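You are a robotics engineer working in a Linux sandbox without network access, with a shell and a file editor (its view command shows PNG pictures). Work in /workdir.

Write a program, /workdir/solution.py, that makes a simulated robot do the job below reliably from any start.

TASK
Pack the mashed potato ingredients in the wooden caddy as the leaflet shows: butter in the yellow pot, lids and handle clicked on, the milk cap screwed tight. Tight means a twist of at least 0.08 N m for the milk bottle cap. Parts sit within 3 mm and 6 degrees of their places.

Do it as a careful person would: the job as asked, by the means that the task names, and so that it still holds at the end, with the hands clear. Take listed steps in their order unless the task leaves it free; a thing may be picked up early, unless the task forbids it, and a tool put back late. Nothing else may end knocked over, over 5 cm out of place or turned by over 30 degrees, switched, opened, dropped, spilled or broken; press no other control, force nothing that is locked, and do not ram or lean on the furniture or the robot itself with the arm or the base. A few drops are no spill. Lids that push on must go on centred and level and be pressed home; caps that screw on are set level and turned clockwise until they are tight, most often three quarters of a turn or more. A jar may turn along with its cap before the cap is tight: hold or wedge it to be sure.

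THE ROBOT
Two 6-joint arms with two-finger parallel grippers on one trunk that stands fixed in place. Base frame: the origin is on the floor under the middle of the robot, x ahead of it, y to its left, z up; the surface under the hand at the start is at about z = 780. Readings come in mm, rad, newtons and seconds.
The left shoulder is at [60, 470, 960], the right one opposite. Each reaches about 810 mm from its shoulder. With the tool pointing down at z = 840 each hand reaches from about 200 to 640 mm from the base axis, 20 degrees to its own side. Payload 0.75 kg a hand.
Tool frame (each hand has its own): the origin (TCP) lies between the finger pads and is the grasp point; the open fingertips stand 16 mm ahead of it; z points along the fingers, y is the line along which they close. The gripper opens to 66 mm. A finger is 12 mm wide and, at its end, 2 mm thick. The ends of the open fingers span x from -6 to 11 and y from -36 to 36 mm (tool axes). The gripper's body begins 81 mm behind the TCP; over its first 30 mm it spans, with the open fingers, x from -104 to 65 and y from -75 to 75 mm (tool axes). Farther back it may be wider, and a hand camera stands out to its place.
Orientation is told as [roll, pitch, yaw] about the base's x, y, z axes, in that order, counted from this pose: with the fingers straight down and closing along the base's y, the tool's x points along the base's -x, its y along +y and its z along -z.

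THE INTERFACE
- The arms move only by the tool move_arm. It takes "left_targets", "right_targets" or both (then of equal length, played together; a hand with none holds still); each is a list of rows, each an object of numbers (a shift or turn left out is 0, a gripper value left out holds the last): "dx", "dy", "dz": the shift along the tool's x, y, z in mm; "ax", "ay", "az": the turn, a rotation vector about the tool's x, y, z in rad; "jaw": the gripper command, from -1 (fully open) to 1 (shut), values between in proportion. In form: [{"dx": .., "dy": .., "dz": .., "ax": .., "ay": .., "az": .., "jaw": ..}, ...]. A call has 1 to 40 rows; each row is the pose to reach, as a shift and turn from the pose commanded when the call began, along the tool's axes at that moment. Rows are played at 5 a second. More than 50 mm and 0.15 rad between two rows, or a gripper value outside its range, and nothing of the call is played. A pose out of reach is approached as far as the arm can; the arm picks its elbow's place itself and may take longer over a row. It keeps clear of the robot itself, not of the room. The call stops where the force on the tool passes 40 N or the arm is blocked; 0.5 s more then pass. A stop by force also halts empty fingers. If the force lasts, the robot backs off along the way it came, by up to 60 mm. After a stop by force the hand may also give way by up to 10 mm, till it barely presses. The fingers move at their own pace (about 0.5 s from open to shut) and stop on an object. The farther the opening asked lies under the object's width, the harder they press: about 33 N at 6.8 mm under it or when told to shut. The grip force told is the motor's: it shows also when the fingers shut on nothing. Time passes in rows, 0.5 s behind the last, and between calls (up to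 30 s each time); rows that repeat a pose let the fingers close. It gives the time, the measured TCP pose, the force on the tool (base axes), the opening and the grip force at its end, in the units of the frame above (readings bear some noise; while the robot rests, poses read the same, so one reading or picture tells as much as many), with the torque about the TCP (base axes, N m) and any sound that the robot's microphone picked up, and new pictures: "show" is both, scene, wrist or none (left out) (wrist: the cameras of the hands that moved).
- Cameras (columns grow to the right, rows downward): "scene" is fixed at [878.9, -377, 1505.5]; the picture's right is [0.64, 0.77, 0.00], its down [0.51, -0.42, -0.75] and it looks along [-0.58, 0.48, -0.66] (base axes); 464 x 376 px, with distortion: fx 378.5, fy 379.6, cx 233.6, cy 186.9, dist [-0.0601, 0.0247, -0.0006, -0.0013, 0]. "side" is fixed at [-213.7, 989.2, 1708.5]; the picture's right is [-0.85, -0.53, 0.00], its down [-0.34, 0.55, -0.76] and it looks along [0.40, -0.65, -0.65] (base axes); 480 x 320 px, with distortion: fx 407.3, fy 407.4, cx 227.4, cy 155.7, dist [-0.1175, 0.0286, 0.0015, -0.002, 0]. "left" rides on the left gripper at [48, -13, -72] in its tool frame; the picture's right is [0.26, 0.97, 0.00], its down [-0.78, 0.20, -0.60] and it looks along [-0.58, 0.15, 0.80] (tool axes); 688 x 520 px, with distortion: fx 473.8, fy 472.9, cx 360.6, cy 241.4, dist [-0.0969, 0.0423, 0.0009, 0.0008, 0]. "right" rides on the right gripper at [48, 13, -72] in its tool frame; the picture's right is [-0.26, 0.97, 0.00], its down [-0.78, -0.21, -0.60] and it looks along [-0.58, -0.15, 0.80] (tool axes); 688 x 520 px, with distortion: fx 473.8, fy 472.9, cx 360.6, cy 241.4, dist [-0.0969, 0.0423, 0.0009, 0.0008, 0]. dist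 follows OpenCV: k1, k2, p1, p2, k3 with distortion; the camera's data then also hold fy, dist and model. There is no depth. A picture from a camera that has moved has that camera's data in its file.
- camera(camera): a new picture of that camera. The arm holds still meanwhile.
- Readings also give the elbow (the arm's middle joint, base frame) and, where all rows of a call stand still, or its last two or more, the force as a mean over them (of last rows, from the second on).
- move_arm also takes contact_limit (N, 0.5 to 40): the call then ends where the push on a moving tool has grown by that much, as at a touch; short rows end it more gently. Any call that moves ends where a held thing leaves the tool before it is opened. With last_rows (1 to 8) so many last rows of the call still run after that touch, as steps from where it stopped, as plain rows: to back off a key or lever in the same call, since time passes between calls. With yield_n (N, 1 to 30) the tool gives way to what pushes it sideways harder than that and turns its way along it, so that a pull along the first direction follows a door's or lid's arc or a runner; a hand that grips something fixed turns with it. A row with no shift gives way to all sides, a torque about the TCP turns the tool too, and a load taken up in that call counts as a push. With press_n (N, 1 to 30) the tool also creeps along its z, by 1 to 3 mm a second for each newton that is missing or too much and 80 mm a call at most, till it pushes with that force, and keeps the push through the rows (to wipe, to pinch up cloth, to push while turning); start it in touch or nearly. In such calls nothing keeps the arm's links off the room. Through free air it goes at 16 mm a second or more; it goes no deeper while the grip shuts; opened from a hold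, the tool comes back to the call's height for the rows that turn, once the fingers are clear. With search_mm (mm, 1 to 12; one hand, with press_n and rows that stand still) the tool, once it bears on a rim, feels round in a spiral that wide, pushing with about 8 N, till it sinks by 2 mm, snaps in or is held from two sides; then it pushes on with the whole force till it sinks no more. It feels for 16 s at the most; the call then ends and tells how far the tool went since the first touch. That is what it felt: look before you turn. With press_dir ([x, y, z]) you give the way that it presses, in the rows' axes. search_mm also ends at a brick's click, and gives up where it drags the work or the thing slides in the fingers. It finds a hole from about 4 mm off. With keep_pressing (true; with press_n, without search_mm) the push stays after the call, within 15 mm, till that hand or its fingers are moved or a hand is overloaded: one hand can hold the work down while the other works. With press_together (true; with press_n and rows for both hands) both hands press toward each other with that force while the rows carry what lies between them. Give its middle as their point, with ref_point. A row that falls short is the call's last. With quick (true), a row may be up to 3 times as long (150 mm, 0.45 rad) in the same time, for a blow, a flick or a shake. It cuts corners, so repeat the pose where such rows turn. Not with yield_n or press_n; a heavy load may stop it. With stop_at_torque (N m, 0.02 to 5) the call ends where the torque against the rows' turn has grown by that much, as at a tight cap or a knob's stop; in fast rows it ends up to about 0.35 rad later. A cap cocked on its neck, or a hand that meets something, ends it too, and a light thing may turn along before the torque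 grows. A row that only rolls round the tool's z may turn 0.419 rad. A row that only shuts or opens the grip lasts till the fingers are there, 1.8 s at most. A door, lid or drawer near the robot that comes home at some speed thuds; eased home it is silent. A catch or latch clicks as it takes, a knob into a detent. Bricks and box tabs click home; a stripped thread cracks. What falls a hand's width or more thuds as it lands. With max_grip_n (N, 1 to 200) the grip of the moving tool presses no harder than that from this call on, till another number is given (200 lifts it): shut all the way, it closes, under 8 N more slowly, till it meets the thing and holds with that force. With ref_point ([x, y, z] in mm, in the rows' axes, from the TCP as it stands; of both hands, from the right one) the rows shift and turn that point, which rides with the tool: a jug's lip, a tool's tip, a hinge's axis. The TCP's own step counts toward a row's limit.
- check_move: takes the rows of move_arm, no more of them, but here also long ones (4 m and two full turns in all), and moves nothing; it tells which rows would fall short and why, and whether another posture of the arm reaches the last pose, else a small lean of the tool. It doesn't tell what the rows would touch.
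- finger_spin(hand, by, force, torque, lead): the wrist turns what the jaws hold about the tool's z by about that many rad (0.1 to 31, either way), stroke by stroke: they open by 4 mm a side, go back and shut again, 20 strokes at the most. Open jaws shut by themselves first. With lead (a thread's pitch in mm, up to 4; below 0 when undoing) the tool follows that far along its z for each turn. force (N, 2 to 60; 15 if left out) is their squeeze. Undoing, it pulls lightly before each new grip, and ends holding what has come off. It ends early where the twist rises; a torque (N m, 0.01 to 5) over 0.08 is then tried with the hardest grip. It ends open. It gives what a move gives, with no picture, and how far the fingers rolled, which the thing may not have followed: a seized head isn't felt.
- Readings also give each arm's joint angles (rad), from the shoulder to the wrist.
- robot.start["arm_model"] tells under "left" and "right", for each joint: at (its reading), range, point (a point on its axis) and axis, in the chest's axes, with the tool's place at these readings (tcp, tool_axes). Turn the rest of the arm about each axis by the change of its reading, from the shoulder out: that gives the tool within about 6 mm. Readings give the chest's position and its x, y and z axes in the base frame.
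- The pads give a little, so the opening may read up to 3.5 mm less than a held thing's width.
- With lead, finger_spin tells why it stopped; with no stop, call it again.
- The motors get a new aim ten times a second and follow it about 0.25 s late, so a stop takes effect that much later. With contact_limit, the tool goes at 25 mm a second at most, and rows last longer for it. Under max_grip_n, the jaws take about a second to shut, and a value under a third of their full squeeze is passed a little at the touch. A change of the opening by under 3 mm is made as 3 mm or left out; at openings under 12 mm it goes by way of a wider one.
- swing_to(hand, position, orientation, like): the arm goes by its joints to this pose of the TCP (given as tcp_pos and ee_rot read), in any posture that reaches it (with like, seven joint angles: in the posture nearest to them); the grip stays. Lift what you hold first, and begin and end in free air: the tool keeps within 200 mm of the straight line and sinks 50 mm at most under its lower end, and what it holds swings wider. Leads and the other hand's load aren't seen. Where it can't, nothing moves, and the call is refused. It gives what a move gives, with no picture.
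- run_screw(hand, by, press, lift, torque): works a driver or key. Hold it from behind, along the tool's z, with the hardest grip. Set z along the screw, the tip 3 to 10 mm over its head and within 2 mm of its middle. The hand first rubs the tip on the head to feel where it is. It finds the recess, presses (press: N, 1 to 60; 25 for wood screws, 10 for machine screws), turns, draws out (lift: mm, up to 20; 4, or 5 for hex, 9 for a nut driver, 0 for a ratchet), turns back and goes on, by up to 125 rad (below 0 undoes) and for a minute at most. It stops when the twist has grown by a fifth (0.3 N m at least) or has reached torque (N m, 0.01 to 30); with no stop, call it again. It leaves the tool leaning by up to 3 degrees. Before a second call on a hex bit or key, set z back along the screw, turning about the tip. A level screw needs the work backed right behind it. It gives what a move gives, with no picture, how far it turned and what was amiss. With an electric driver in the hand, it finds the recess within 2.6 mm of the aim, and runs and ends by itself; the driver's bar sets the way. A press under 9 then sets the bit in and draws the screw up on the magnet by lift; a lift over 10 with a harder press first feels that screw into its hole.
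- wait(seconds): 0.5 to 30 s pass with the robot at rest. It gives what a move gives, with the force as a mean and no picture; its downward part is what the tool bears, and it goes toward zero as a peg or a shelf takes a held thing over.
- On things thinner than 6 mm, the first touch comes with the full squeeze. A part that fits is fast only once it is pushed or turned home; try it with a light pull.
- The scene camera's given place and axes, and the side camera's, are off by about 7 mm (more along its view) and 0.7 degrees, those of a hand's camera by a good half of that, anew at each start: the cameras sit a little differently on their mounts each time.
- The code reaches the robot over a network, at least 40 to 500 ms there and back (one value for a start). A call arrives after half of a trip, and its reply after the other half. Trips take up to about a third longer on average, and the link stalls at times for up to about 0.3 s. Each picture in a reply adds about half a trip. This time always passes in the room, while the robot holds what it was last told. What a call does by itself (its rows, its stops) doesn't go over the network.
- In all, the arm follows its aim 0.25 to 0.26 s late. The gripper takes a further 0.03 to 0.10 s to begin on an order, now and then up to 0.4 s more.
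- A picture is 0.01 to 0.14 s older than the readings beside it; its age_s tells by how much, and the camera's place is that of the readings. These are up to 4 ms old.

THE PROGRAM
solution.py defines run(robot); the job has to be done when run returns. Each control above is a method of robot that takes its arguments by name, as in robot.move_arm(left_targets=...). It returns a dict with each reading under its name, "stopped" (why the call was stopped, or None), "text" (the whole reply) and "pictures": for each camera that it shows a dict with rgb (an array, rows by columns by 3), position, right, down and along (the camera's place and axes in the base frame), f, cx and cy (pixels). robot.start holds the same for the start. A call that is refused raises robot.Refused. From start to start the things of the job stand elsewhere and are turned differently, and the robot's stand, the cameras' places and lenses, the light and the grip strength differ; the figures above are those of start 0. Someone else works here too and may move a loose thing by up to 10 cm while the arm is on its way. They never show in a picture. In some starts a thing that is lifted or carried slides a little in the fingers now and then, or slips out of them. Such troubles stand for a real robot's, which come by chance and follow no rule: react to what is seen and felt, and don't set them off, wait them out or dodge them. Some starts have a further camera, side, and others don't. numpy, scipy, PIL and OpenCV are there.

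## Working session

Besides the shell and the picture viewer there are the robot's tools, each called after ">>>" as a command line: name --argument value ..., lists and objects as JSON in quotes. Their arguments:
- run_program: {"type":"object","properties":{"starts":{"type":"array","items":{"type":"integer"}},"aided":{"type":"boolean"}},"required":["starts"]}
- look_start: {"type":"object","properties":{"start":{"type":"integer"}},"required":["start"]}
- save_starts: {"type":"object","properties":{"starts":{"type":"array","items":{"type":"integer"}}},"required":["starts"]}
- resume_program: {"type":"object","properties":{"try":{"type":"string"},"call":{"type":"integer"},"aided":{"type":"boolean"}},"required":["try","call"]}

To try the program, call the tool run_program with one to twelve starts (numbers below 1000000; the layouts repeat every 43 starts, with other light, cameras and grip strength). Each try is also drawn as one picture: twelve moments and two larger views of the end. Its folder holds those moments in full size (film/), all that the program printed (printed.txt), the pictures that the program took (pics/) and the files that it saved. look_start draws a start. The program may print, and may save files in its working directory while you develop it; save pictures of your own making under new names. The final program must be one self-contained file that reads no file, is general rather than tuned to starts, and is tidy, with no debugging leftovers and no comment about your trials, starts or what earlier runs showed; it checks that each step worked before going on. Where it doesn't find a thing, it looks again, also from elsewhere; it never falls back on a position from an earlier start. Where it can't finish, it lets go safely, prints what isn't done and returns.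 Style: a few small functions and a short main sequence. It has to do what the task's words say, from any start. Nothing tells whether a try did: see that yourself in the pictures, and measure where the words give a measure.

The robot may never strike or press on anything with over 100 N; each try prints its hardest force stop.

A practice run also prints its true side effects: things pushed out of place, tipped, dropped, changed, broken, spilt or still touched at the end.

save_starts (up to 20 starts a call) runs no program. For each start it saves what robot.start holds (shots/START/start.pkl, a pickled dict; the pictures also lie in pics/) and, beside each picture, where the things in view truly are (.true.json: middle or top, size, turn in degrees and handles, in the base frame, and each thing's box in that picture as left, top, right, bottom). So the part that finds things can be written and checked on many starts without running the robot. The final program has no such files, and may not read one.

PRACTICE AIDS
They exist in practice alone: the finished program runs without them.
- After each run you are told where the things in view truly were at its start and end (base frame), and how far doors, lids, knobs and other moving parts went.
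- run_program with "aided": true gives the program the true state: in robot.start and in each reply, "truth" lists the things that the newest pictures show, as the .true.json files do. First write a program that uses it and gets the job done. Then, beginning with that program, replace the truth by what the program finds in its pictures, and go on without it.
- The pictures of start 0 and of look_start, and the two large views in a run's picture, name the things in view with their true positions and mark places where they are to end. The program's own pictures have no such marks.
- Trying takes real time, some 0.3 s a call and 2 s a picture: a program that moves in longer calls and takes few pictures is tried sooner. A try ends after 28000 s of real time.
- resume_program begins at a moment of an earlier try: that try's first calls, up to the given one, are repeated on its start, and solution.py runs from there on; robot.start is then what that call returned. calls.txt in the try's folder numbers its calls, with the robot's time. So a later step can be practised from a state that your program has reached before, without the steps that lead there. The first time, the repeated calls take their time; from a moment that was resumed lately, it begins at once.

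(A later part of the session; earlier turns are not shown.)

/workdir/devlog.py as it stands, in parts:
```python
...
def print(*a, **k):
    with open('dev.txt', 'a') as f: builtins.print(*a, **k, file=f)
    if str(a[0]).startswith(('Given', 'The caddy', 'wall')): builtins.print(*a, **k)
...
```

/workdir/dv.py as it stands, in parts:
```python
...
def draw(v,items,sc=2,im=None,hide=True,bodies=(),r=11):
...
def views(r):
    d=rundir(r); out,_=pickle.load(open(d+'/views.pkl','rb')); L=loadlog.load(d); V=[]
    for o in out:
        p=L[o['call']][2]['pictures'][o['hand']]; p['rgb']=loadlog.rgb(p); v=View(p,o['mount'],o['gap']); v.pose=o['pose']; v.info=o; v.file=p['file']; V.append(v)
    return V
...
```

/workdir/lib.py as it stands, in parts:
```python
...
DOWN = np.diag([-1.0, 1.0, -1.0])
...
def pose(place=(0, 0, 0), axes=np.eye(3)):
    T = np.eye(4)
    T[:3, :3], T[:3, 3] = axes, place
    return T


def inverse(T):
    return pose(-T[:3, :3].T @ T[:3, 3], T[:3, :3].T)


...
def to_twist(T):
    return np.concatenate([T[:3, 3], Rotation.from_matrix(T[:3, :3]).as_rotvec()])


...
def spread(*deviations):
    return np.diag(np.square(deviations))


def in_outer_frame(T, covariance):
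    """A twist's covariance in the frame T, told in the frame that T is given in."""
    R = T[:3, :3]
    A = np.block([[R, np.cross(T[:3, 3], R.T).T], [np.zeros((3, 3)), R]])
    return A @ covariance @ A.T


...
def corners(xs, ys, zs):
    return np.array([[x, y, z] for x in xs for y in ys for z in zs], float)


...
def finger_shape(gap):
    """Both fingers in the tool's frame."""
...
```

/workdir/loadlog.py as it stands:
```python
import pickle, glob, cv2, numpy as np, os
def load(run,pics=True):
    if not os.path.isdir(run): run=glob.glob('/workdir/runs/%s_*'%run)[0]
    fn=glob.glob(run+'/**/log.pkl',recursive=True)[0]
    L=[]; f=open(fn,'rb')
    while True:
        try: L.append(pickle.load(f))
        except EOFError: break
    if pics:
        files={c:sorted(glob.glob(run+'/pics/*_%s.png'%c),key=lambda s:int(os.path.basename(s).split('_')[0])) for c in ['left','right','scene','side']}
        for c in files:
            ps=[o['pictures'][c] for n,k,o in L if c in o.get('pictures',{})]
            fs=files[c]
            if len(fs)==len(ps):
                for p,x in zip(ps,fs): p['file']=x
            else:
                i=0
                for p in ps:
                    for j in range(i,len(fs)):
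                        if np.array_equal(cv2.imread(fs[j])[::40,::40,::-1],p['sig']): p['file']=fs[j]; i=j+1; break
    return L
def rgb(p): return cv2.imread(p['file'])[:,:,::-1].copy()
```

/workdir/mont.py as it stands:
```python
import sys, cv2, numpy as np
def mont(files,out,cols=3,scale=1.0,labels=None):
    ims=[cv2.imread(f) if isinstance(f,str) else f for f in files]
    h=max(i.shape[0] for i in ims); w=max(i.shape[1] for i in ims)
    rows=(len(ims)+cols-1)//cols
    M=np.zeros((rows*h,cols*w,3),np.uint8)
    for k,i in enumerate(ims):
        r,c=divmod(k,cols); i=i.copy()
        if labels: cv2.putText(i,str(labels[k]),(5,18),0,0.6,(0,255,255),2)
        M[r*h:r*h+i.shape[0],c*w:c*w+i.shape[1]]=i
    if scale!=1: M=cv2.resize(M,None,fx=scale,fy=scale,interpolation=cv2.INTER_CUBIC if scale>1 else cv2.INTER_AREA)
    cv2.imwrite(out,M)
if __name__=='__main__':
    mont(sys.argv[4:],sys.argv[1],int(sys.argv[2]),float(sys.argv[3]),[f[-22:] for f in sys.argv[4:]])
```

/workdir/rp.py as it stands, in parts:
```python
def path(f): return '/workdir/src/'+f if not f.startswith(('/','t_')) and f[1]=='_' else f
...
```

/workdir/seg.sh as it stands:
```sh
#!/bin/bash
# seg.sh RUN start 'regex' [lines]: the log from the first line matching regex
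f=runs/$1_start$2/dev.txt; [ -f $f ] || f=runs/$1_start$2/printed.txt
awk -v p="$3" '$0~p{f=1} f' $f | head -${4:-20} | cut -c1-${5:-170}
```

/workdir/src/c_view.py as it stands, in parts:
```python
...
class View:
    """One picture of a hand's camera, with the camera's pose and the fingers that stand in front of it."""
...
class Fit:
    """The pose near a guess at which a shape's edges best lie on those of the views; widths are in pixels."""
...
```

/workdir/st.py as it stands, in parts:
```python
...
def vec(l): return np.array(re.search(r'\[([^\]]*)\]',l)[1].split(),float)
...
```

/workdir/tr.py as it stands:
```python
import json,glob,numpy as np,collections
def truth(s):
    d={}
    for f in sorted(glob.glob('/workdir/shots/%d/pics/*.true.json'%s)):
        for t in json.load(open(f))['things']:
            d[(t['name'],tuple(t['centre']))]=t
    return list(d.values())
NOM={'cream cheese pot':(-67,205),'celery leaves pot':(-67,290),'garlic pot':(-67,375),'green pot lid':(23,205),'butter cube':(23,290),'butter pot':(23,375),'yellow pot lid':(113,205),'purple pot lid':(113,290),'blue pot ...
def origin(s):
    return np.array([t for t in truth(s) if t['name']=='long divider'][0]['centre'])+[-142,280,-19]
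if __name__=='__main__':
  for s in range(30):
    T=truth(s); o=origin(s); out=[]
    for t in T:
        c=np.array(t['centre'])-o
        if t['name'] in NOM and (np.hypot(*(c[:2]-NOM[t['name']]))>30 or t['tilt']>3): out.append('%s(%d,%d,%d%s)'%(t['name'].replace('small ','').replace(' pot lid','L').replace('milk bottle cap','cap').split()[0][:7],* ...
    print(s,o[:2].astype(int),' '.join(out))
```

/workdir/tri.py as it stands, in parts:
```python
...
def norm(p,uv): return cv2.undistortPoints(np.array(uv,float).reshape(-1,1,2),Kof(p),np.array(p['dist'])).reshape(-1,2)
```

```bash
cd /workdir && python3 - <<'EOF'
from st import *
for r in rows:
    L=r['lines']
    for i,l in enumerate(L):
        if l.startswith('grip') and vec(l)[2]<-2.6:
            print(r['run'],r['part'],r['tilt'],'|',L[i-1][:70],'|',l[:90],'|',*[x[:75] for x in L[i+1:i+4] if x.startswith(('held','Try'))])
EOF
./seg.sh 041 56 'green lid left' 16; ./seg.sh 041 22 'yellow lid left' 14
```

```text
041_start46 long divider 25 | spot long divider q0.68 n179 [-1.0 0.6 -0.0 0.1 0.0 -0.1] | grip [-1.5 -0.6 -2.9 0.0 0.0 0.2] F [2.8 1.0 1.0] gap 3.9 | held long divider q0.64 n391 [-0.0 0.2 -1.2 -0.0 0.4 0.0]
041_start56 long divider 15 | spot long divider q0.80 n172 [-0.3 0.5 -0.3 0.1 -0.1 -0.0] | grip [-0.8 -1.3 -4.8 0.1 -0.0 0.2] F [-2.1 -0.7 2.6] gap 4.1 | held long divider q0.70 n412 [0.1 -0.1 0.7 -0.3 -0.5 -0.1]
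042_start19 butter 25 | spot butter q0.70 n65 [-1.2 -16.7 0.1 -0.1 -0.0 -37.7] | grip [-1.9 0.3 -3.9 -0.5 -0.2 0.2] F [-1.1 0.6 2.1] gap 10.9 | Trying again: the fingers missed the butter
042_start19 butter 25 | spot butter q0.84 n35 [11.8 12.3 -0.0 -0.1 0.0 -11.8] | grip [-1.9 0.9 -4.1 -0.3 -0.4 0.2] F [2.5 2.5 4.9] gap 26.5 |
042_start19 butter 25 | spot butter q0.70 n25 [3.6 10.2 -0.2 0.0 -0.0 0.2] | grip [-2.2 8.8 -17.9 -1.9 -1.2 -0.2] F [-0.8 8.2 34.8] gap 17.6 | Trying again: the fingers missed the butter
043_start11 yellow lid 5 | spot yellow lid q0.79 n74 [0.9 0.9 0.9 -0.0 -0.2 0.0] | grip [0.1 -0.1 -3.0 -0.1 0.1 -0.5] F [3.1 -1.3 7.3] gap 55.4 | held yellow lid q0.59 n67 [-0.2 1.4 2.2 -0.2 -0.1 0.0] held yellow lid q0.91 n68 [2.1 1.9 -0.8 -0.8 -2.9 0.0]
043_start11 green lid 0 | spot green lid q0.88 n75 [1.0 0.9 0.5 -0.1 -0.1 0.0] | grip [-2.0 0.6 -2.9 0.0 -0.4 0.1] F [0.2 0.8 2.6] gap 54.7 | held green lid q0.70 n65 [-0.1 0.8 3.3 1.3 0.5 -0.0] held green lid q0.91 n64 [2.8 0.8 -0.6 -1.0 -1.8 -0.2]
043_start11 blue lid 0 | spot blue lid q0.84 n74 [0.7 1.3 0.8 0.0 -0.2 0.0] | grip [-1.0 0.8 -2.8 -0.0 -0.3 0.1] F [1.9 -1.4 5.9] gap 55.0 | held blue lid q0.53 n66 [0.1 0.9 2.1 0.9 0.3 -0.0] held blue lid q0.93 n68 [2.1 1.8 -0.2 -0.1 -1.3 -0.1]
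043_start11 purple lid 0 | spot purple lid q0.83 n74 [1.0 1.3 0.6 0.0 -0.2 0.0] | grip [-1.0 1.1 -2.7 -0.1 -0.2 -0.1] F [1.6 -0.3 6.6] gap 55.4 | held purple lid q0.49 n66 [0.5 0.8 2.0 0.9 0.1 -0.0] held purple lid q0.94 n67 [2.7 1.2 -0.5 -0.6 -2.0 -0.1]
043_start23 yellow lid 0 | spot yellow lid q0.84 n74 [-0.9 0.3 0.9 -0.1 -0.1 -0.0] | grip [-3.9 -2.8 -10.5 -0.1 -1.3 0.2] F [-3.0 -1.8 11.2] gap 0.0 | Trying again: the yellow lid is not where it was, or out of reach
043_start24 milk cap 5 | spot milk cap q0.96 n58 [5.0 -0.9 0.7 0.0 -0.0 -0.0] | grip [-2.2 -1.3 -4.0 0.1 -0.5 -0.1] F [-1.2 -3.5 6.8] gap 33.7 | held milk cap q0.43 n51 [0.6 -0.5 2.0 -0.7 0.6 0.0] held milk cap q0.93 n51 [2.0 -2.2 1.0 0.0 -0.3 0.2]
043_start24 salt top 0 | spot salt top q0.68 n77 [0.0 -1.7 1.1 -0.0 -0.1 0.0] | grip [-3.6 -3.7 -5.3 0.1 -1.0 -0.2] F [-3.8 -2.0 4.4] gap 27.2 | held salt top q0.47 n72 [1.1 1.1 2.8 -0.5 -0.4 0.1] held salt top q0.95 n68 [3.2 3.2 0.2 0.7 -0.3 0.4]
043_start24 pepper top 10 | spot pepper top q0.81 n80 [4.6 1.4 0.5 -0.0 0.0 0.0] | grip [-4.1 1.7 -5.3 0.2 -0.5 -0.2] F [2.5 0.6 6.3] gap 27.2 | held pepper top q0.50 n75 [-1.0 -3.2 -0.8 -0.9 0.4 0.0] held pepper top q0.94 n71 [3.1 -1.1 0.4 0.2 -0.5 0.3]
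043_start29 yellow lid 20 | spot yellow lid q0.78 n77 [0.8 0.4 1.9 -0.0 -0.3 0.0] | grip [-2.5 1.0 -4.5 -0.0 -0.2 -0.2] F [-1.9 1.7 2.2] gap 55.4 | held yellow lid q0.52 n72 [0.1 0.7 1.7 0.7 0.5 -0.0] held yellow lid q0.88 n71 [2.1 2.3 0.3 -0.3 -0.6 -0.1]
043_start29 green lid 10 | spot green lid q0.85 n76 [0.3 0.5 1.5 -0.1 -0.1 -0.0] | grip [-2.2 0.1 -4.7 0.0 -0.5 -0.3] F [4.2 -3.4 9.9] gap 55.4 | held green lid q0.55 n67 [-1.2 1.8 2.4 0.2 -0.5 0.0] held green lid q0.88 n70 [2.6 1.5 -1.0 -2.2 -3.2 -0.1]
043_start29 blue lid 0 | spot blue lid q0.89 n75 [-0.1 0.3 1.5 -0.0 -0.2 0.0] | grip [-1.3 -0.2 -4.1 -0.1 -0.7 -0.3] F [2.2 -1.4 6.3] gap 54.7 | held blue lid q0.53 n67 [0.2 0.9 1.7 0.7 0.2 -0.0] held blue lid q0.91 n67 [1.8 2.3 -0.8 0.0 -1.7 -0.1]
043_start29 purple lid 0 | spot purple lid q0.83 n74 [0.0 0.6 0.4 0.0 -0.2 -0.0] | grip [-2.2 3.1 -4.9 -0.2 -0.8 0.2] F [4.6 -0.1 8.6] gap 55.4 | held purple lid q0.45 n67 [0.8 0.1 1.2 0.3 -0.3 -0.1] held purple lid q0.95 n66 [3.1 0.9 -0.3 -0.7 -1.9 -0.2]
043_start29 purple lid 0 | spot purple lid q0.53 n68 [-0.7 -5.6 -0.3 -0.0 -0.0 -0.0] | grip [-1.1 -1.2 -8.6 0.7 -0.5 0.0] F [-1.3 -0.6 10.5] gap 55.1 stops so far: 1, the hardes | Trying again: the left hand was stopped: stopped in row 3 (left hand): the 
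043_start68 milk cap 25 | spot milk cap q0.93 n58 [2.9 -0.0 1.6 0.0 -0.0 -0.0] | grip [-1.9 0.9 -3.4 -0.3 -0.1 0.3] F [1.5 3.1 7.1] gap 33.2 | held milk cap q0.57 n47 [-0.9 -0.5 -1.7 0.1 0.0 0.0] held milk cap q0.66 n51 [0.6 -1.6 0.6 -0.4 -0.7 -0.1]
043_start68 salt top 15 | spot salt top q0.72 n80 [-0.3 -1.9 1.1 -0.0 -0.0 0.0] | grip [-5.0 -2.1 -5.4 -0.2 -0.4 0.1] F [-4.7 0.1 9.7] gap 27.0 | held salt top q0.38 n72 [0.1 -0.5 2.2 -0.6 -0.0 0.0] held salt top q0.88 n70 [3.4 -0.9 0.5 -0.4 -0.3 0.4]
043_start68 pepper top 5 | spot pepper top q0.67 n78 [0.0 -1.3 1.0 -0.0 0.0 0.0] | grip [-2.6 -5.1 -6.3 0.0 -0.6 -0.2] F [-4.8 -3.5 10.0] gap 27.3 | held pepper top q0.44 n70 [0.4 1.0 -0.2 -0.1 -0.1 0.0] held pepper top q0.95 n70 [3.4 0.3 0.7 -0.1 -0.6 0.2]
green lid left True cost 1.44 tilt 40 t1126 call 423
    spot green lid q0.69 n79 [-0.1 2.7 0.9 -0.5 -0.2 -0.0]
    grip [-0.8 -0.4 0.2 0.0 -0.3 0.1] F [1.7 -0.7 0.0] gap 54.7 
    track caddy q0.71 n227 [0.4 1.2 -0.5 0.1 -0.0 -0.0]
    held green lid q0.73 n70 [0.3 -0.6 -0.2 -0.9 -0.8 -0.0]
    spot green pot q0.76 n39 [-0.2 -0.7 0.5 -0.0 0.1 0.0]
    at 11 [0.1 -0.6 10.3 -0.1 0.0 -0.0] F [-1.5 3.7 -1.9] gap 54.7 
    at 0 [1.6 -2.1 8.3 -0.7 -0.6 0.0] F [0.2 -2.0 0.2] gap 54.7 
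    press 8 
    press 14 snap
    at 2 [-0.2 -0.4 1.3 -0.3 0.1 -0.0] F [-1.2 2.9 -1.1] gap 54.6 
    track caddy q0.74 n278 [-0.8 0.1 0.1 -0.0 0.1 0.1]
    spot green lid q0.66 n77 [0.6 1.3 0.6 -0.2 -0.2 0.0]
    off green lid [0.4 0.9 1.6]
    TRUE green lid [-36.0 -0.4 54.0 67.0] tilt 0
blue lid left True cost 0.96 tilt 35 t1190 call 453
yellow lid left True cost 0.27 tilt 15 t996 call 325
    spot yellow lid q0.77 n76 [0.2 -0.4 1.2 -0.0 -0.2 0.0]
    grip [-0.9 -0.8 -1.5 0.0 -0.2 -0.1] F [-0.3 -0.1 0.0] gap 55.4 
    track caddy q0.82 n235 [-0.5 0.4 0.0 -0.1 0.1 0.1]
    held yellow lid q0.87 n71 [0.2 -0.5 -0.0 -1.4 -1.5 0.0]
    spot yellow pot q0.79 n77 [0.1 -0.0 -0.4 -0.2 -0.0 0.0]
    at 11 [0.2 0.5 12.0 -0.1 -0.2 -0.0] F [1.4 -0.9 0.3] gap 55.4 
    at 0 [0.7 -0.2 6.1 -0.1 -0.2 -0.0] F [-3.9 3.8 -0.6] gap 55.4 
    press 8 
    press 14 snap
    at 2 [-0.5 -0.3 1.1 0.1 -0.1 0.0] F [2.5 -2.9 1.8] gap 55.4 
    track caddy q0.87 n179 [0.8 -0.4 -0.0 -0.0 -0.1 -0.3]
    spot yellow lid q0.84 n71 [-0.6 0.6 0.9 -0.2 -0.2 0.0]
    off yellow lid [-1.1 0.3 1.5]
```

```bash
cd /workdir && cat dv.py loadlog.py | head -90; python3 - <<'EOF'
from dv import *
import glob
for d in sorted(glob.glob('runs/04[1-3]_*')):
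    try: out,arms=pickle.load(open(d+'/views.pkl','rb'))
    except Exception as e: print(d,e); continue
    s=''
    for (base,err,mount,_),sg in zip(arms,(1,-1)):
        s+='  '+str(np.round(mount[:3,3],1))+str(np.round(np.degrees(Rotation.from_matrix(mount[:3,:3]).as_euler('xyz')),1))
    print(d[5:].ljust(12),s)
EOF
```

```text
import pickle, glob, numpy as np, cv2
from lib import *
import loadlog
from mont import mont
np.set_printoptions(suppress=True,precision=2,linewidth=170)
def rundir(r): return glob.glob('/workdir/runs/%s*'%r)[0]
def draw(v,items,sc=2,im=None,hide=True,bodies=(),r=11):
    if im is None: im=cv2.resize((255*(v.rgb[:,:,::-1]/255.)**0.75).astype(np.uint8),None,fx=sc,fy=sc,interpolation=cv2.INTER_CUBIC)
    for it in items:
        shape,T=it[:2]; col=it[2] if len(it)>2 else (0,255,0)
        E=shape.edges(apply(inverse(T),v.pose[:3,3])); P=apply(T,E[:,:3])
        P=P[v.sees(P,[(shape,T)]+list(bodies))] if hide else P[v.frames(apply(inverse(v.pose),P))]
        for u in (v.pixels(apply(inverse(v.pose),P))+.5)*sc-.5:
            cv2.circle(im,tuple((u*16).round().astype(int)),r,col,-1,cv2.LINE_AA,4)
    return im
def crop(v,im,p,half,sc=2):
    u=((v.pixels(apply(inverse(v.pose),np.array([p],float)))[0]+.5)*sc).astype(int)
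    im=cv2.copyMakeBorder(im,*[half+2000]*4,cv2.BORDER_CONSTANT)
    u=np.clip(u,-1990,3000)+2000
    return im[u[1]:u[1]+2*half,u[0]:u[0]+2*half]
def ray(v,uv):
    K=np.array([[v.focal[0],0,v.centre[0]],[0,v.focal[1],v.centre[1]],[0,0,1]])
    x=cv2.undistortPoints(np.array(uv,float).reshape(1,1,2),K,v.lens)[0,0]
    return v.pose[:3,3],v.pose[:3,:3]@unit(np.array([*x,1]))
def onplane(v,uv,axis,val):
    o,d=ray(v,uv); return o+d*(val-o[axis])/d[axis]
def tri(obs):
    A=0;b=0
    for v,uv in obs:
        o,d=ray(v,uv); M=np.eye(3)-np.outer(d,d); A=A+M; b=b+M@o
    return np.linalg.solve(A,b)
def views(r):
    d=rundir(r); out,_=pickle.load(open(d+'/views.pkl','rb')); L=loadlog.load(d); V=[]
    for o in out:
        p=L[o['call']][2]['pictures'][o['hand']]; p['rgb']=loadlog.rgb(p); v=View(p,o['mount'],o['gap']); v.pose=o['pose']; v.info=o; v.file=p['file']; V.append(v)
    return V
def ortho(v,T,xr,yr,sc=4,step=10,gam=0.6):
    """rectify the picture on the plane z=0 of frame T, with a labelled grid"""
    xs=np.arange(xr[0],xr[1],1/sc); ys=np.arange(yr[1],yr[0],-1/sc)
    G=np.stack([*np.meshgrid(xs,ys),np.zeros((len(ys),len(xs)))],-1)
    uv=v.pixels(apply(inverse(v.pose)@T,G)).astype(np.float32)
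    im=(255*(cv2.remap(v.rgb[:,:,::-1].copy(),uv,None,cv2.INTER_CUBIC)/255.)**gam).astype(np.uint8); o=im.copy()
    for x in range(int(np.ceil(xr[0]/step))*step,xr[1],step):
        u=int((x-xr[0])*sc); cv2.line(o,(u,0),(u,len(ys)),(255,255,0),1)
    for y in range(int(np.ceil(yr[0]/step))*step,yr[1],step):
        u=int((yr[1]-y)*sc); cv2.line(o,(0,u),(len(xs),u),(255,255,0),1)
    im=cv2.addWeighted(im,.75,o,.25,0)
    for x in range(int(np.ceil(xr[0]/step))*step,xr[1],step): cv2.putText(im,str(x),(int((x-xr[0])*sc)-10,len(ys)-4),0,.38,(0,255,255),1)
    for y in range(int(np.ceil(yr[0]/step))*step,yr[1],step): cv2.putText(im,str(y),(1,int((yr[1]-y)*sc)+4),0,.38,(0,255,255),1)
    return im
def stack(v,p,half,sc):
    """crop around a world point, upright, returns image and mapping"""
    u=v.pixels(apply(inverse(v.pose),np.array([p],float)))[0]
    return u
def zoom(v,p,half,sc,items=(),gam=0.8):
    im=cv2.resize((255*(v.rgb[:,:,::-1]/255.)**gam).astype(np.uint8),None,fx=sc,fy=sc,interpolation=cv2.INTER_CUBIC)
    if items: im=draw(v,items,sc,im,r=14)
    return crop(v,im,p,half,sc)[::-1,::-1].copy()
def pfit(make,p,insts,widths=(4,3,2,1.5,1,1),verbose=True,dof=(0,1)):
    """make(p)->Shape; insts: list of [T,views,bodies]; fits p and the poses' dof"""
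    keys=list(p); p=dict(p); p0=dict(p)
    for w in widths:
        n=len(keys); N=n+len(dof)*len(insts); H=np.eye(N)*0.05; g=np.zeros(N); sh=make(p); alt=[make({**p,k:p[k]+.01}) for k in keys]; ms=[]
        for i,(T,vs,bodies) in enumerate(insts):
            for v in vs:
                eye=apply(inverse(T),v.pose[:3,3]); E=sh.edges(eye); seen=v.sees(apply(T,E[:,:3]),[(sh,T)]+bodies)
                if seen.sum()<5: continue
                own=inverse(v.pose)@T; uv,nr=v.outline(own,E[seen]); off,st=v.steps(uv,nr,int(2+1.8*w))
                mer=np.minimum(st/.1,1)**2*np.exp(-.5*(off/w)**2); k=np.arange(len(uv)),mer.argmax(1); r=off[k]; m=mer[k]; ms.append(m)
                J=np.zeros((len(uv),N))
                for j,s2 in enumerate(alt):
                    E2=s2.edges(eye)
                    if len(E2)==len(E): J[:,j]=((v.pixels(apply(own,E2[seen,:3]))-uv)*nr).sum(1)*100
                for j,d in enumerate(dof):
                    e=1e-2 if d<3 else 1e-4
                    J[:,n+i*len(dof)+j]=((v.pixels(apply(own@from_twist(np.eye(6)[d]*e),E[seen,:3]))-uv)*nr).sum(1)/e
                Wt=J.T*m/(w*w+2*r*r); H+=Wt@J; g+=Wt@r
        x=np.linalg.solve(H+np.eye(N)*.3,g)
        for j,k in enumerate(keys): p[k]+=x[j]
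        for i,it in enumerate(insts):
            t=np.zeros(6); t[list(dof)]=x[n+i*len(dof):n+(i+1)*len(dof)]; it[0]=it[0]@from_twist(t)
    sd=np.sqrt(np.diag(np.linalg.inv(H)))
    if verbose: print(' '.join('%s=%.1f(%.1f)'%(k,p[k],sd[j]) for j,k in enumerate(keys)),'q=%.2f'%np.concatenate(ms).mean())
    return p
import tr
NAMES={'butter pot':'yellow pot','celery leaves pot':'green pot','cream cheese pot':'blue pot','garlic pot':'purple pot','butter cube':'butter','yellow pot lid':'yellow lid','green pot lid':'green lid','blue pot lid':'blue lid','purple pot lid':'purple lid','small milk bottle':'milk bottle','milk bottle cap':'milk cap','salt shaker':'salt','pepper shaker':'pepper'}
def true_parts(s):
    o=tr.origin(s%43); return {NAMES[t['name']]:(np.array(t['centre'])-o,t['tilt'],t['yaw'],t['foot_top_z'][0]-792) for t in tr.truth(s%43) if t['name'] in NAMES}
SETS=[('011_start3',3)]+[('012_start%d'%s,s) for s in(0,4,9,15,16,20,22,27)]+[('009_start6',6),('009_start14',14)]
import pickle, glob, cv2, numpy as np, os
041_start1     [ 42.4 -12.2 -71.9][-36.9  -0.1  75.4]  [ 51.2  14.5 -72.1][-37.   -0.4 105.1]
041_start15    [ 49.5 -11.6 -74.8][-36.6   0.4  74.9]  [ 49.8  13.7 -69.2][-36.   -0.  104.4]
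041_start21    [ 46.8 -11.6 -69.3][-37.    0.1  74.8]  [ 48.7  12.3 -68.5][-36.6   0.1 105. ]
041_start22    [ 45.3 -15.4 -68.9][-36.6  -0.4  74.8]  [ 42.4  14.1 -67.8][-36.7  -0.1 104.5]
041_start27    [ 51.6 -14.6 -74.8][-36.4   0.2  75.2]  [ 48.1  16.7 -71.9][-36.8  -0.4 104.9]
041_start4     [ 43.7 -10.8 -71.6][-36.6  -0.1  74.8]  [ 50.7  13.  -75.3][-36.6  -0.3 105. ]
041_start46    [ 40.7  -8.2 -68.6][-36.8   0.2  75. ]  [ 49.7   8.3 -76.1][-36.8   0.3 105.3]
041_start52    [ 49.3 -11.8 -72.5][-36.4   0.2  75.1]  [ 52.2  12.2 -64.8][-36.8  -0.3 105. ]
041_start56    [ 48.3 -13.1 -73.1][-36.3   0.5  75.1]  [ 49.2   9.9 -72. ][-36.7  -0.3 104.7]
042_start10    [ 48.  -11.5 -76.1][-36.6   0.2  75. ]  [ 50.6   8.8 -73.9][-36.2  -0.4 105.1]
042_start11    [ 43.8 -15.9 -68.2][-36.3  -0.1  76.3]  [ 47.9  14.3 -72.9][-36.4  -0.1 104.9]
042_start12    [ 43.8 -11.2 -71. ][-36.3   0.4  75. ]  [ 55.   12.7 -76. ][-36.7   0.3 104.7]
042_start17    [ 48.6  -8.  -66.4][-36.8   0.2  74.9]  [ 43.9   8.9 -68.5][-36.7  -0.4 104.9]
042_start19    [ 45.2 -12.8 -65.9][-36.8   0.   74.9]  [ 48.3  16.4 -72.9][-36.6   0.3 105. ]
042_start2     [ 51.2 -16.  -68.6][-37.   0.  75.]  [ 52.5  10.6 -82.3][-36.8  -0.  105.3]
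042_start5     [ 50.2 -14.4 -70.2][-36.5   0.4  75. ]  [ 48.6  10.6 -76.1][-36.4  -0.1 104.5]
042_start7     [ 46.9 -10.9 -69.5][-36.5   0.5  75. ]  [ 47.9  11.9 -71.7][-36.5   0.2 104.8]
042_start8     [ 45.6 -17.3 -70.5][-36.5  -0.3  74.8]  [ 50.7  13.  -74.2][-36.6   0.2 104.8]
042_start95    [ 45.2 -11.7 -69.4][-36.7   0.7  75.2]  [ 50.2  18.3 -74. ][-36.8  -0.1 105.1]
043_start10    [ 48.  -11.5 -76.1][-36.6   0.2  75. ]  [ 50.6   8.8 -73.9][-36.2  -0.4 105.1]
043_start11    [ 43.8 -16.  -68.2][-36.3  -0.1  76.3]  [ 48.   14.3 -72.8][-36.4  -0.1 104.9]
043_start17    [ 48.6  -8.  -66.4][-36.7   0.2  74.8]  [ 43.9   8.9 -68.5][-36.6  -0.4 104.9]
043_start19    [ 45.2 -12.8 -65.9][-36.8   0.   74.9]  [ 48.3  16.4 -72.9][-36.6   0.3 105. ]
043_start23    [ 48.1 -10.  -73.9][-37.1   0.3  75.3]  [ 46.3   6.4 -70.6][-36.8  -0.2 105.2]
043_start24    [ 50.9 -12.1 -72.3][-36.5  -0.3  75.1]  [ 52.8   7.7 -72.4][-36.7   0.6 102.8]
043_start26    [ 47.3 -14.5 -70.6][-36.8   0.1  75.3]  [ 49.7  12.7 -72.9][-36.5   0.3 104.8]
043_start28    [ 46.5 -14.2 -71.8][-36.3   0.5  75.3]  [ 45.8   9.6 -69.1][-37.1   0.2 105. ]
043_start29    [ 49.4  -8.8 -74.5][-36.5  -0.3  76.1]  [ 44.9  13.5 -70.1][-36.7   0.  105.1]
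043_start68    [ 46.3 -15.  -71.2][-36.4   0.2  75.1]  [ 53.2   5.9 -65.2][-36.4   1.  102.9]
```

```bash
cd /workdir && cat loadlog.py; cat > mt.py <<'EOF'
from dv import *
import glob,os
def data():
    if os.path.exists('mt.pkl'): D=pickle.load(open('mt.pkl','rb'))
    else: D={}
    for d in sorted(glob.glob('runs/04[1-9]_*')+glob.glob('runs/05*')):
        s=int(d.split('start')[1])
        if (s,'left') in D or not os.path.exists(d+'/views.pkl'): continue
        out,arms=pickle.load(open(d+'/views.pkl','rb')); L=loadlog.load(d)
        for k,h in enumerate(('left','right')):
            ps=[(L[0][2]['pictures'][h],L[0][2])]+[(L[o['call']][2]['pictures'][h],L[o['call']][2]) for o in out if o['hand']==h][:8]
            for p,_ in ps: p['rgb']=loadlog.rgb(p)
            r=L[0][2]; p=ps[0][0]
            tool=pose(r[h+'_tcp_pos'],Rotation.from_euler('xyz',r[h+'_ee_rot']).as_matrix()@DOWN)
            nominal=inverse(tool)@pose(p['position'],Rotation.from_matrix(np.array([p[k] for k in('right','down','along')]).T).as_matrix())
            D[s,h]=dict(pics=[(p,o[h+'_finger_gap']) for p,o in ps],nominal=nominal,mount=arms[k][2])
        pickle.dump(D,open('mt.pkl','wb'))
    return D
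def vs(d,n=3,mount=None):
    V=[View(p,d['nominal'] if mount is None else mount,g) for p,g in d['pics'][:n]]
    for v in V: v.pose=v.mount
    return V
if __name__=='__main__':
    D=data(); print(len(D)); ims=[]
    for key in [(29,'left'),(11,'left'),(24,'right'),(68,'right')]:
        d=D[key]; v=vs(d,3,d['mount'])[2]; print(key,v.gap,np.round(d['nominal'][:3,3],1),[g for p,g in d['pics']])
        ims.append(draw(v,[(finger_shape(v.gap),np.eye(4))],1,hide=False,r=14)[::-1,::-1].copy())
    mont(ims,'v/a.png',2,1,None)
EOF
python3 mt.py
```

```text
import pickle, glob, cv2, numpy as np, os
def load(run,pics=True):
    if not os.path.isdir(run): run=glob.glob('/workdir/runs/%s_*'%run)[0]
    fn=glob.glob(run+'/**/log.pkl',recursive=True)[0]
    L=[]; f=open(fn,'rb')
    while True:
        try: L.append(pickle.load(f))
        except EOFError: break
    if pics:
        files={c:sorted(glob.glob(run+'/pics/*_%s.png'%c),key=lambda s:int(os.path.basename(s).split('_')[0])) for c in ['left','right','scene','side']}
        for c in files:
            ps=[o['pictures'][c] for n,k,o in L if c in o.get('pictures',{})]
            fs=files[c]
            if len(fs)==len(ps):
                for p,x in zip(ps,fs): p['file']=x
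            else:
                i=0
                for p in ps:
                    for j in range(i,len(fs)):
                        if np.array_equal(cv2.imread(fs[j])[::40,::40,::-1],p['sig']): p['file']=fs[j]; i=j+1; break
    return L
def rgb(p): return cv2.imread(p['file'])[:,:,::-1].copy()
50
(29, 'left') 65.9 [ 47.7 -12.9 -70.5] [65.9, 65.9, 65.9, 65.9, 65.9, 65.9, 65.9, 65.9, 65.9]
(11, 'left') 65.9 [ 48.1 -13.6 -72.2] [65.9, 65.9, 65.9, 65.9, 65.9, 65.9, 65.9, 65.9, 65.9]
(24, 'right') 66.0 [ 48.5  12.5 -72.5] [66.0, 66.0, 66.0, 66.0, 66.0, 66.0, 66.0, 66.0, 66.0]
(68, 'right') 65.9 [ 48.3  13.  -72.3] [65.9, 65.9, 65.9, 65.9, 65.9, 65.9, 65.9, 65.9, 65.9]
```

View /workdir/v/a.png

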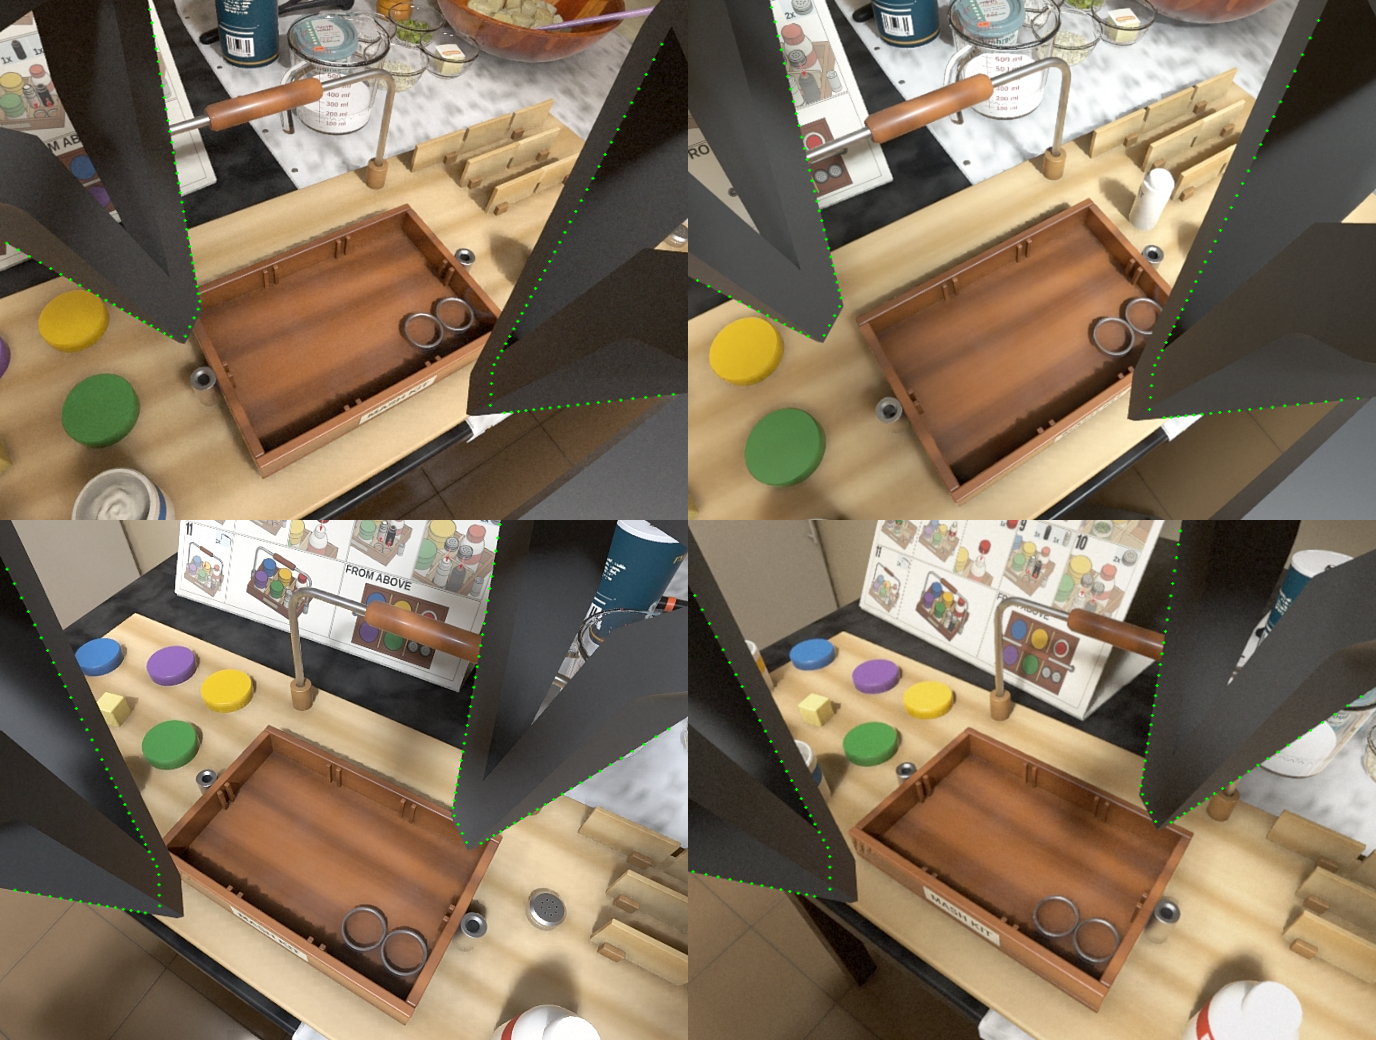

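```bash
cd /workdir && nproc && cat > mt2.py <<'EOF'
from mt import *
from multiprocessing import Pool
import time
D=data()
def f(key):
    d=D[key]; V=vs(d); M=d['nominal']; shape=finger_shape(V[0].gap)
    doubt=in_outer_frame(M, spread(2.5, 2.5, 5, 0.008, 0.008, 0.008))
    t=time.time()
    old=max([Fit(shape,pose(M[:3,:3]@c),doubt,V,widths=(14,8,4,2,1,1),hidden=False) for c in corners((-3,0,3),(-3,0,3),(0,))],key=lambda f:f.quality); t1=time.time()
    doubt=in_outer_frame(M, spread(3, 3, 4, 0.004, 0.004, 0.004))
    fits=[Fit(shape,np.eye(4),doubt,V,widths=(14,8,4,2,1,1),start=pose(M[:3,:3]@c),hidden=False) for c in corners((-6,-2,2,6),(-6,-2,2,6),(-6,0,6))]
    new=max(fits,key=lambda f:f.quality); t2=time.time()
    n=sum(np.linalg.norm(f.pose[:3,3]-new.pose[:3,3])<0.7 for f in fits)
    second=max([f.quality for f in fits if np.linalg.norm(f.pose[:3,3]-new.pose[:3,3])>2],default=0)
    alt=Fit(shape,np.eye(4),doubt,V,widths=(30,4,2,1,1),hidden=False,tries=400); t3=time.time()
    tw=lambda f: np.round(to_twist(inverse(M)@inverse(f.pose)@M)*[1,1,1,57.3,57.3,57.3],1)
    return '%-14s old %.2f new %.2f (n%d, 2nd %.2f) alt %.2f  d %.1f %.1f %s  t %.1f %.1f %.1f'%(key,old.quality,new.quality,n,second,alt.quality,np.linalg.norm(old.pose[:3,3]-new.pose[:3,3]),np.linalg.norm(alt.pose[:3,3]-new.pose[:3,3]),tw(new),t1-t,t2-t1,t3-t2)
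with Pool(4) as p:
    for l in p.imap(f,list(D)): print(l)
EOF
OMP_NUM_THREADS=1 OPENBLAS_NUM_THREADS=1 python3 mt2.py
```

```text
2
(1, 'left')    old 0.93 new 0.93 (n4, 2nd 0.70) alt 0.93  d 0.0 0.0 [-1.   4.1  2.9 -0.2 -0.3  0.2]  t 1.0 3.2 0.4
(1, 'right')   old 0.92 new 0.92 (n7, 2nd 0.72) alt 0.92  d 0.0 0.0 [ 0.6 -2.1 -1.4 -0.3 -0.4 -0. ]  t 0.9 2.6 0.4
(15, 'left')   old 0.89 new 0.89 (n5, 2nd 0.74) alt 0.89  d 0.0 0.0 [ 0.9  0.4 -3.3 -0.   0.3 -0. ]  t 0.5 3.2 0.4
(15, 'right')  old 0.90 new 0.90 (n6, 2nd 0.67) alt 0.90  d 0.0 0.0 [ 0.6 -3.3  1.7  0.4  0.2 -0.2]  t 0.6 3.3 0.4
(21, 'left')   old 0.92 new 0.92 (n8, 2nd 0.67) alt 0.92  d 0.0 0.0 [ 1.2  0.6  3.8 -0.3  0.3 -0.2]  t 0.6 3.4 0.5
(21, 'right')  old 0.89 new 0.89 (n8, 2nd 0.63) alt 0.89  d 0.0 0.0 [-0.6 -3.1  2.7  0.1 -0.   0.1]  t 0.6 3.4 0.3
(22, 'left')   old 0.94 new 0.94 (n8, 2nd 0.73) alt 0.94  d 0.0 0.0 [-3.4 -0.4  3.4  0.1 -0.3 -0.6]  t 0.6 2.8 0.4
(22, 'right')  old 0.89 new 0.89 (n5, 2nd 0.68) alt 0.89  d 0.0 0.0 [ 2.8  2.   7.3 -0.   0.  -0.4]  t 0.6 3.4 0.4
(27, 'left')   old 0.92 new 0.92 (n5, 2nd 0.68) alt 0.92  d 0.0 0.0 [-0.3 -1.8 -4.7  0.2  0.1  0.3]  t 0.9 4.6 0.4
(27, 'right')  old 0.89 new 0.88 (n7, 2nd 0.78) alt 0.88  d 0.0 0.0 [ 3.2 -0.8 -0.4 -0.1 -0.3 -0.2]  t 0.9 3.0 0.4
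(4, 'left')    old 0.90 new 0.90 (n6, 2nd 0.73) alt 0.90  d 0.0 0.0 [ 0.3  3.5  3.2 -0.1  0.1 -0.3]  t 0.9 3.9 0.4
(4, 'right')   old 0.89 new 0.89 (n4, 2nd 0.69) alt 0.89  d 0.0 0.0 [-0.4  0.3 -3.4 -0.  -0.2  0. ]  t 0.8 3.8 0.4
(46, 'left')   old 0.34 new 0.88 (n2, 2nd 0.59) alt 0.46  d 8.6 11.8 [ 2.1  6.9  7.4 -0.2  0.3  0. ]  t 0.7 3.5 0.3
(46, 'right')  old 0.90 new 0.90 (n6, 2nd 0.77) alt 0.90  d 0.0 0.0 [-4.7  2.4 -2.7 -0.2 -0.   0.5]  t 0.7 3.5 0.3
(52, 'left')   old 0.88 new 0.88 (n5, 2nd 0.63) alt 0.88  d 0.0 0.0 [ 1.6 -0.  -0.2  0.2  0.2  0. ]  t 0.6 3.0 0.5
(52, 'right')  old 0.71 new 0.91 (n4, 2nd 0.70) alt 0.91  d 6.6 0.0 [-0.2 -7.6 -2.5 -0.2 -0.2 -0.2]  t 0.8 3.7 0.5
(56, 'left')   old 0.90 new 0.90 (n8, 2nd 0.68) alt 0.90  d 0.0 0.0 [-0.   1.1 -0.6  0.3  0.4  0.2]  t 0.7 3.3 0.4
(56, 'right')  old 0.94 new 0.94 (n9, 2nd 0.71) alt 0.94  d 0.0 0.0 [-3.1 -0.7 -0.2 -0.  -0.1 -0.3]  t 1.0 3.8 0.4
(10, 'left')   old 0.93 new 0.92 (n6, 2nd 0.76) alt 0.92  d 0.0 0.0 [ 0.6  3.  -2.9 -0.   0.1 -0.1]  t 1.0 3.6 0.4
(10, 'right')  old 0.94 new 0.93 (n5, 2nd 0.74) alt 0.93  d 0.0 0.0 [-3.8 -0.1 -1.7  0.4 -0.4 -0.1]  t 1.0 3.2 0.4
(11, 'left')   old 0.79 new 0.91 (n4, 2nd 0.78) alt 0.91  d 6.6 0.0 [-7.2  1.8 -0.5  0.1  0.   0.3]  t 0.6 3.0 0.4
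(11, 'right')  old 0.80 new 0.80 (n10, 2nd 0.68) alt 0.79  d 0.0 0.0 [ 0.8  0.  -0.4  0.1 -0.1  0. ]  t 0.6 3.3 0.4
(12, 'left')   old 0.88 new 0.87 (n6, 2nd 0.58) alt 0.87  d 0.0 0.0 [-0.1  2.8  3.2  0.3  0.4  0.2]  t 0.6 2.9 0.3
(12, 'right')  old 0.80 new 0.80 (n5, 2nd 0.63) alt 0.80  d 0.0 0.0 [-1.6 -2.7 -6.5  0.   0.3  0.1]  t 0.5 3.0 0.4
(17, 'left')   old 0.91 new 0.91 (n10, 2nd 0.60) alt 0.91  d 0.0 0.0 [ 4.4 -2.3  5.3 -0.1  0.3 -0.1]  t 0.5 3.1 0.2
(17, 'right')  old 0.88 new 0.88 (n8, 2nd 0.66) alt 0.88  d 0.0 0.0 [-2.5  1.4  6.  -0.  -0.3 -0.2]  t 0.7 2.9 0.4
(19, 'left')   old 0.95 new 0.95 (n7, 2nd 0.68) alt 0.95  d 0.0 0.0 [-0.1 -1.   6.8 -0.2  0.2 -0.3]  t 0.6 2.8 0.3
(19, 'right')  old 0.89 new 0.89 (n6, 2nd 0.77) alt 0.89  d 0.0 0.0 [ 3.  -0.5 -1.4  0.   0.2  0.3]  t 0.6 3.2 0.3
(2, 'left')    old 0.93 new 0.93 (n5, 2nd 0.71) alt 0.93  d 0.0 0.0 [-1.6 -5.   0.9 -0.4  0.2  0. ]  t 0.7 3.5 0.4
(2, 'right')   old 0.93 new 0.93 (n2, 2nd 0.83) alt 0.93  d 0.0 0.0 [ -3.5   2.9 -10.7  -0.1  -0.2   0.4]  t 0.9 3.1 0.2
(5, 'left')    old 0.88 new 0.88 (n10, 2nd 0.60) alt 0.88  d 0.0 0.0 [-0.9 -2.4  0.5  0.1  0.4  0.1]  t 0.3 3.1 0.4
(5, 'right')   old 0.93 new 0.93 (n5, 2nd 0.69) alt 0.93  d 0.0 0.0 [-2.2  2.  -3.2  0.2  0.2 -0.3]  t 0.4 3.2 0.5
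(7, 'left')    old 0.92 new 0.92 (n7, 2nd 0.68) alt 0.92  d 0.0 0.0 [ 2.1 -0.5  3.   0.1  0.4  0.1]  t 0.7 3.7 0.4
(7, 'right')   old 0.90 new 0.90 (n9, 2nd 0.71) alt 0.90  d 0.0 0.0 [-1.4  0.2  1.   0.1  0.2  0.1]  t 0.7 3.1 0.3
(8, 'left')    old 0.84 new 0.84 (n6, 2nd 0.77) alt 0.84  d 0.0 0.0 [-5.6  0.2  2.2  0.1 -0.1 -0.4]  t 0.4 3.3 0.4
(8, 'right')   old 0.88 new 0.88 (n6, 2nd 0.69) alt 0.88  d 0.0 0.0 [ 0.  -1.  -3.  -0.   0.2  0. ]  t 0.6 3.2 0.4
(95, 'left')   old 0.88 new 0.88 (n5, 2nd 0.64) alt 0.88  d 0.0 0.0 [ 1.2  0.3  3.8 -0.1  0.4  0.5]  t 0.7 3.6 0.4
(95, 'right')  old 0.91 new 0.91 (n5, 2nd 0.82) alt 0.91  d 0.0 0.0 [ 4.3 -1.4 -3.3 -0.2 -0.2  0.2]  t 0.7 3.5 0.4
(23, 'left')   old 0.90 new 0.90 (n8, 2nd 0.62) alt 0.90  d 0.0 0.0 [ 2.6  2.3 -0.8 -0.4  0.1  0.4]  t 0.6 3.3 0.4
(23, 'right')  old 0.90 new 0.90 (n5, 2nd 0.61) alt 0.90  d 0.0 0.0 [-5.6  2.   3.4 -0.1 -0.4  0.2]  t 0.6 3.4 0.3
(24, 'left')   old 0.87 new 0.87 (n8, 2nd 0.65) alt 0.87  d 0.0 0.0 [ 0.5 -2.1 -2.   0.1 -0.2 -0.2]  t 0.7 2.9 0.4
(24, 'right')  old 0.85 new 0.94 (n1, 2nd 0.82) alt 0.94  d 8.4 0.0 [-0.7 -0.8 -9.5 -0.2  0.1 -0.4]  t 0.5 3.4 0.3
(26, 'left')   old 0.92 new 0.92 (n7, 2nd 0.68) alt 0.92  d 0.0 0.0 [-2.2  0.1  1.7 -0.1 -0.   0.2]  t 0.8 3.5 0.5
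(26, 'right')  old 0.87 new 0.87 (n10, 2nd 0.65) alt 0.87  d 0.0 0.0 [-0.2 -1.1 -1.3  0.2  0.2  0.2]  t 0.8 2.9 0.2
(28, 'left')   old 0.90 new 0.89 (n6, 2nd 0.66) alt 0.89  d 0.0 0.0 [-2.3  0.9  0.9  0.3  0.3  0.4]  t 0.9 3.7 0.4
(28, 'right')  old 0.89 new 0.89 (n5, 2nd 0.69) alt 0.89  d 0.0 0.0 [-1.8  1.   4.7 -0.5  0.   0.2]  t 0.9 3.4 0.5
(29, 'left')   old 0.79 new 0.78 (n7, 2nd 0.71) alt 0.91  d 0.1 8.4 [ 4.1  1.9 -3.5  0.1 -0.8  0.5]  t 0.3 1.8 0.3
(29, 'right')  old 0.93 new 0.93 (n7, 2nd 0.80) alt 0.93  d 0.0 0.0 [ 1.2  1.   3.4 -0.1 -0.2  0.3]  t 0.9 3.0 0.4
(68, 'left')   old 0.90 new 0.90 (n6, 2nd 0.77) alt 0.90  d 0.0 0.0 [-2.1  0.6  1.1  0.3  0.2 -0. ]  t 0.6 2.3 0.2
(68, 'right')  old 0.79 new 0.90 (n4, 2nd 0.69) alt 0.90  d 8.4 0.0 [-2.6 -5.1 -4.1  0.3  0.   0.2]  t 0.4 1.5 0.2
```

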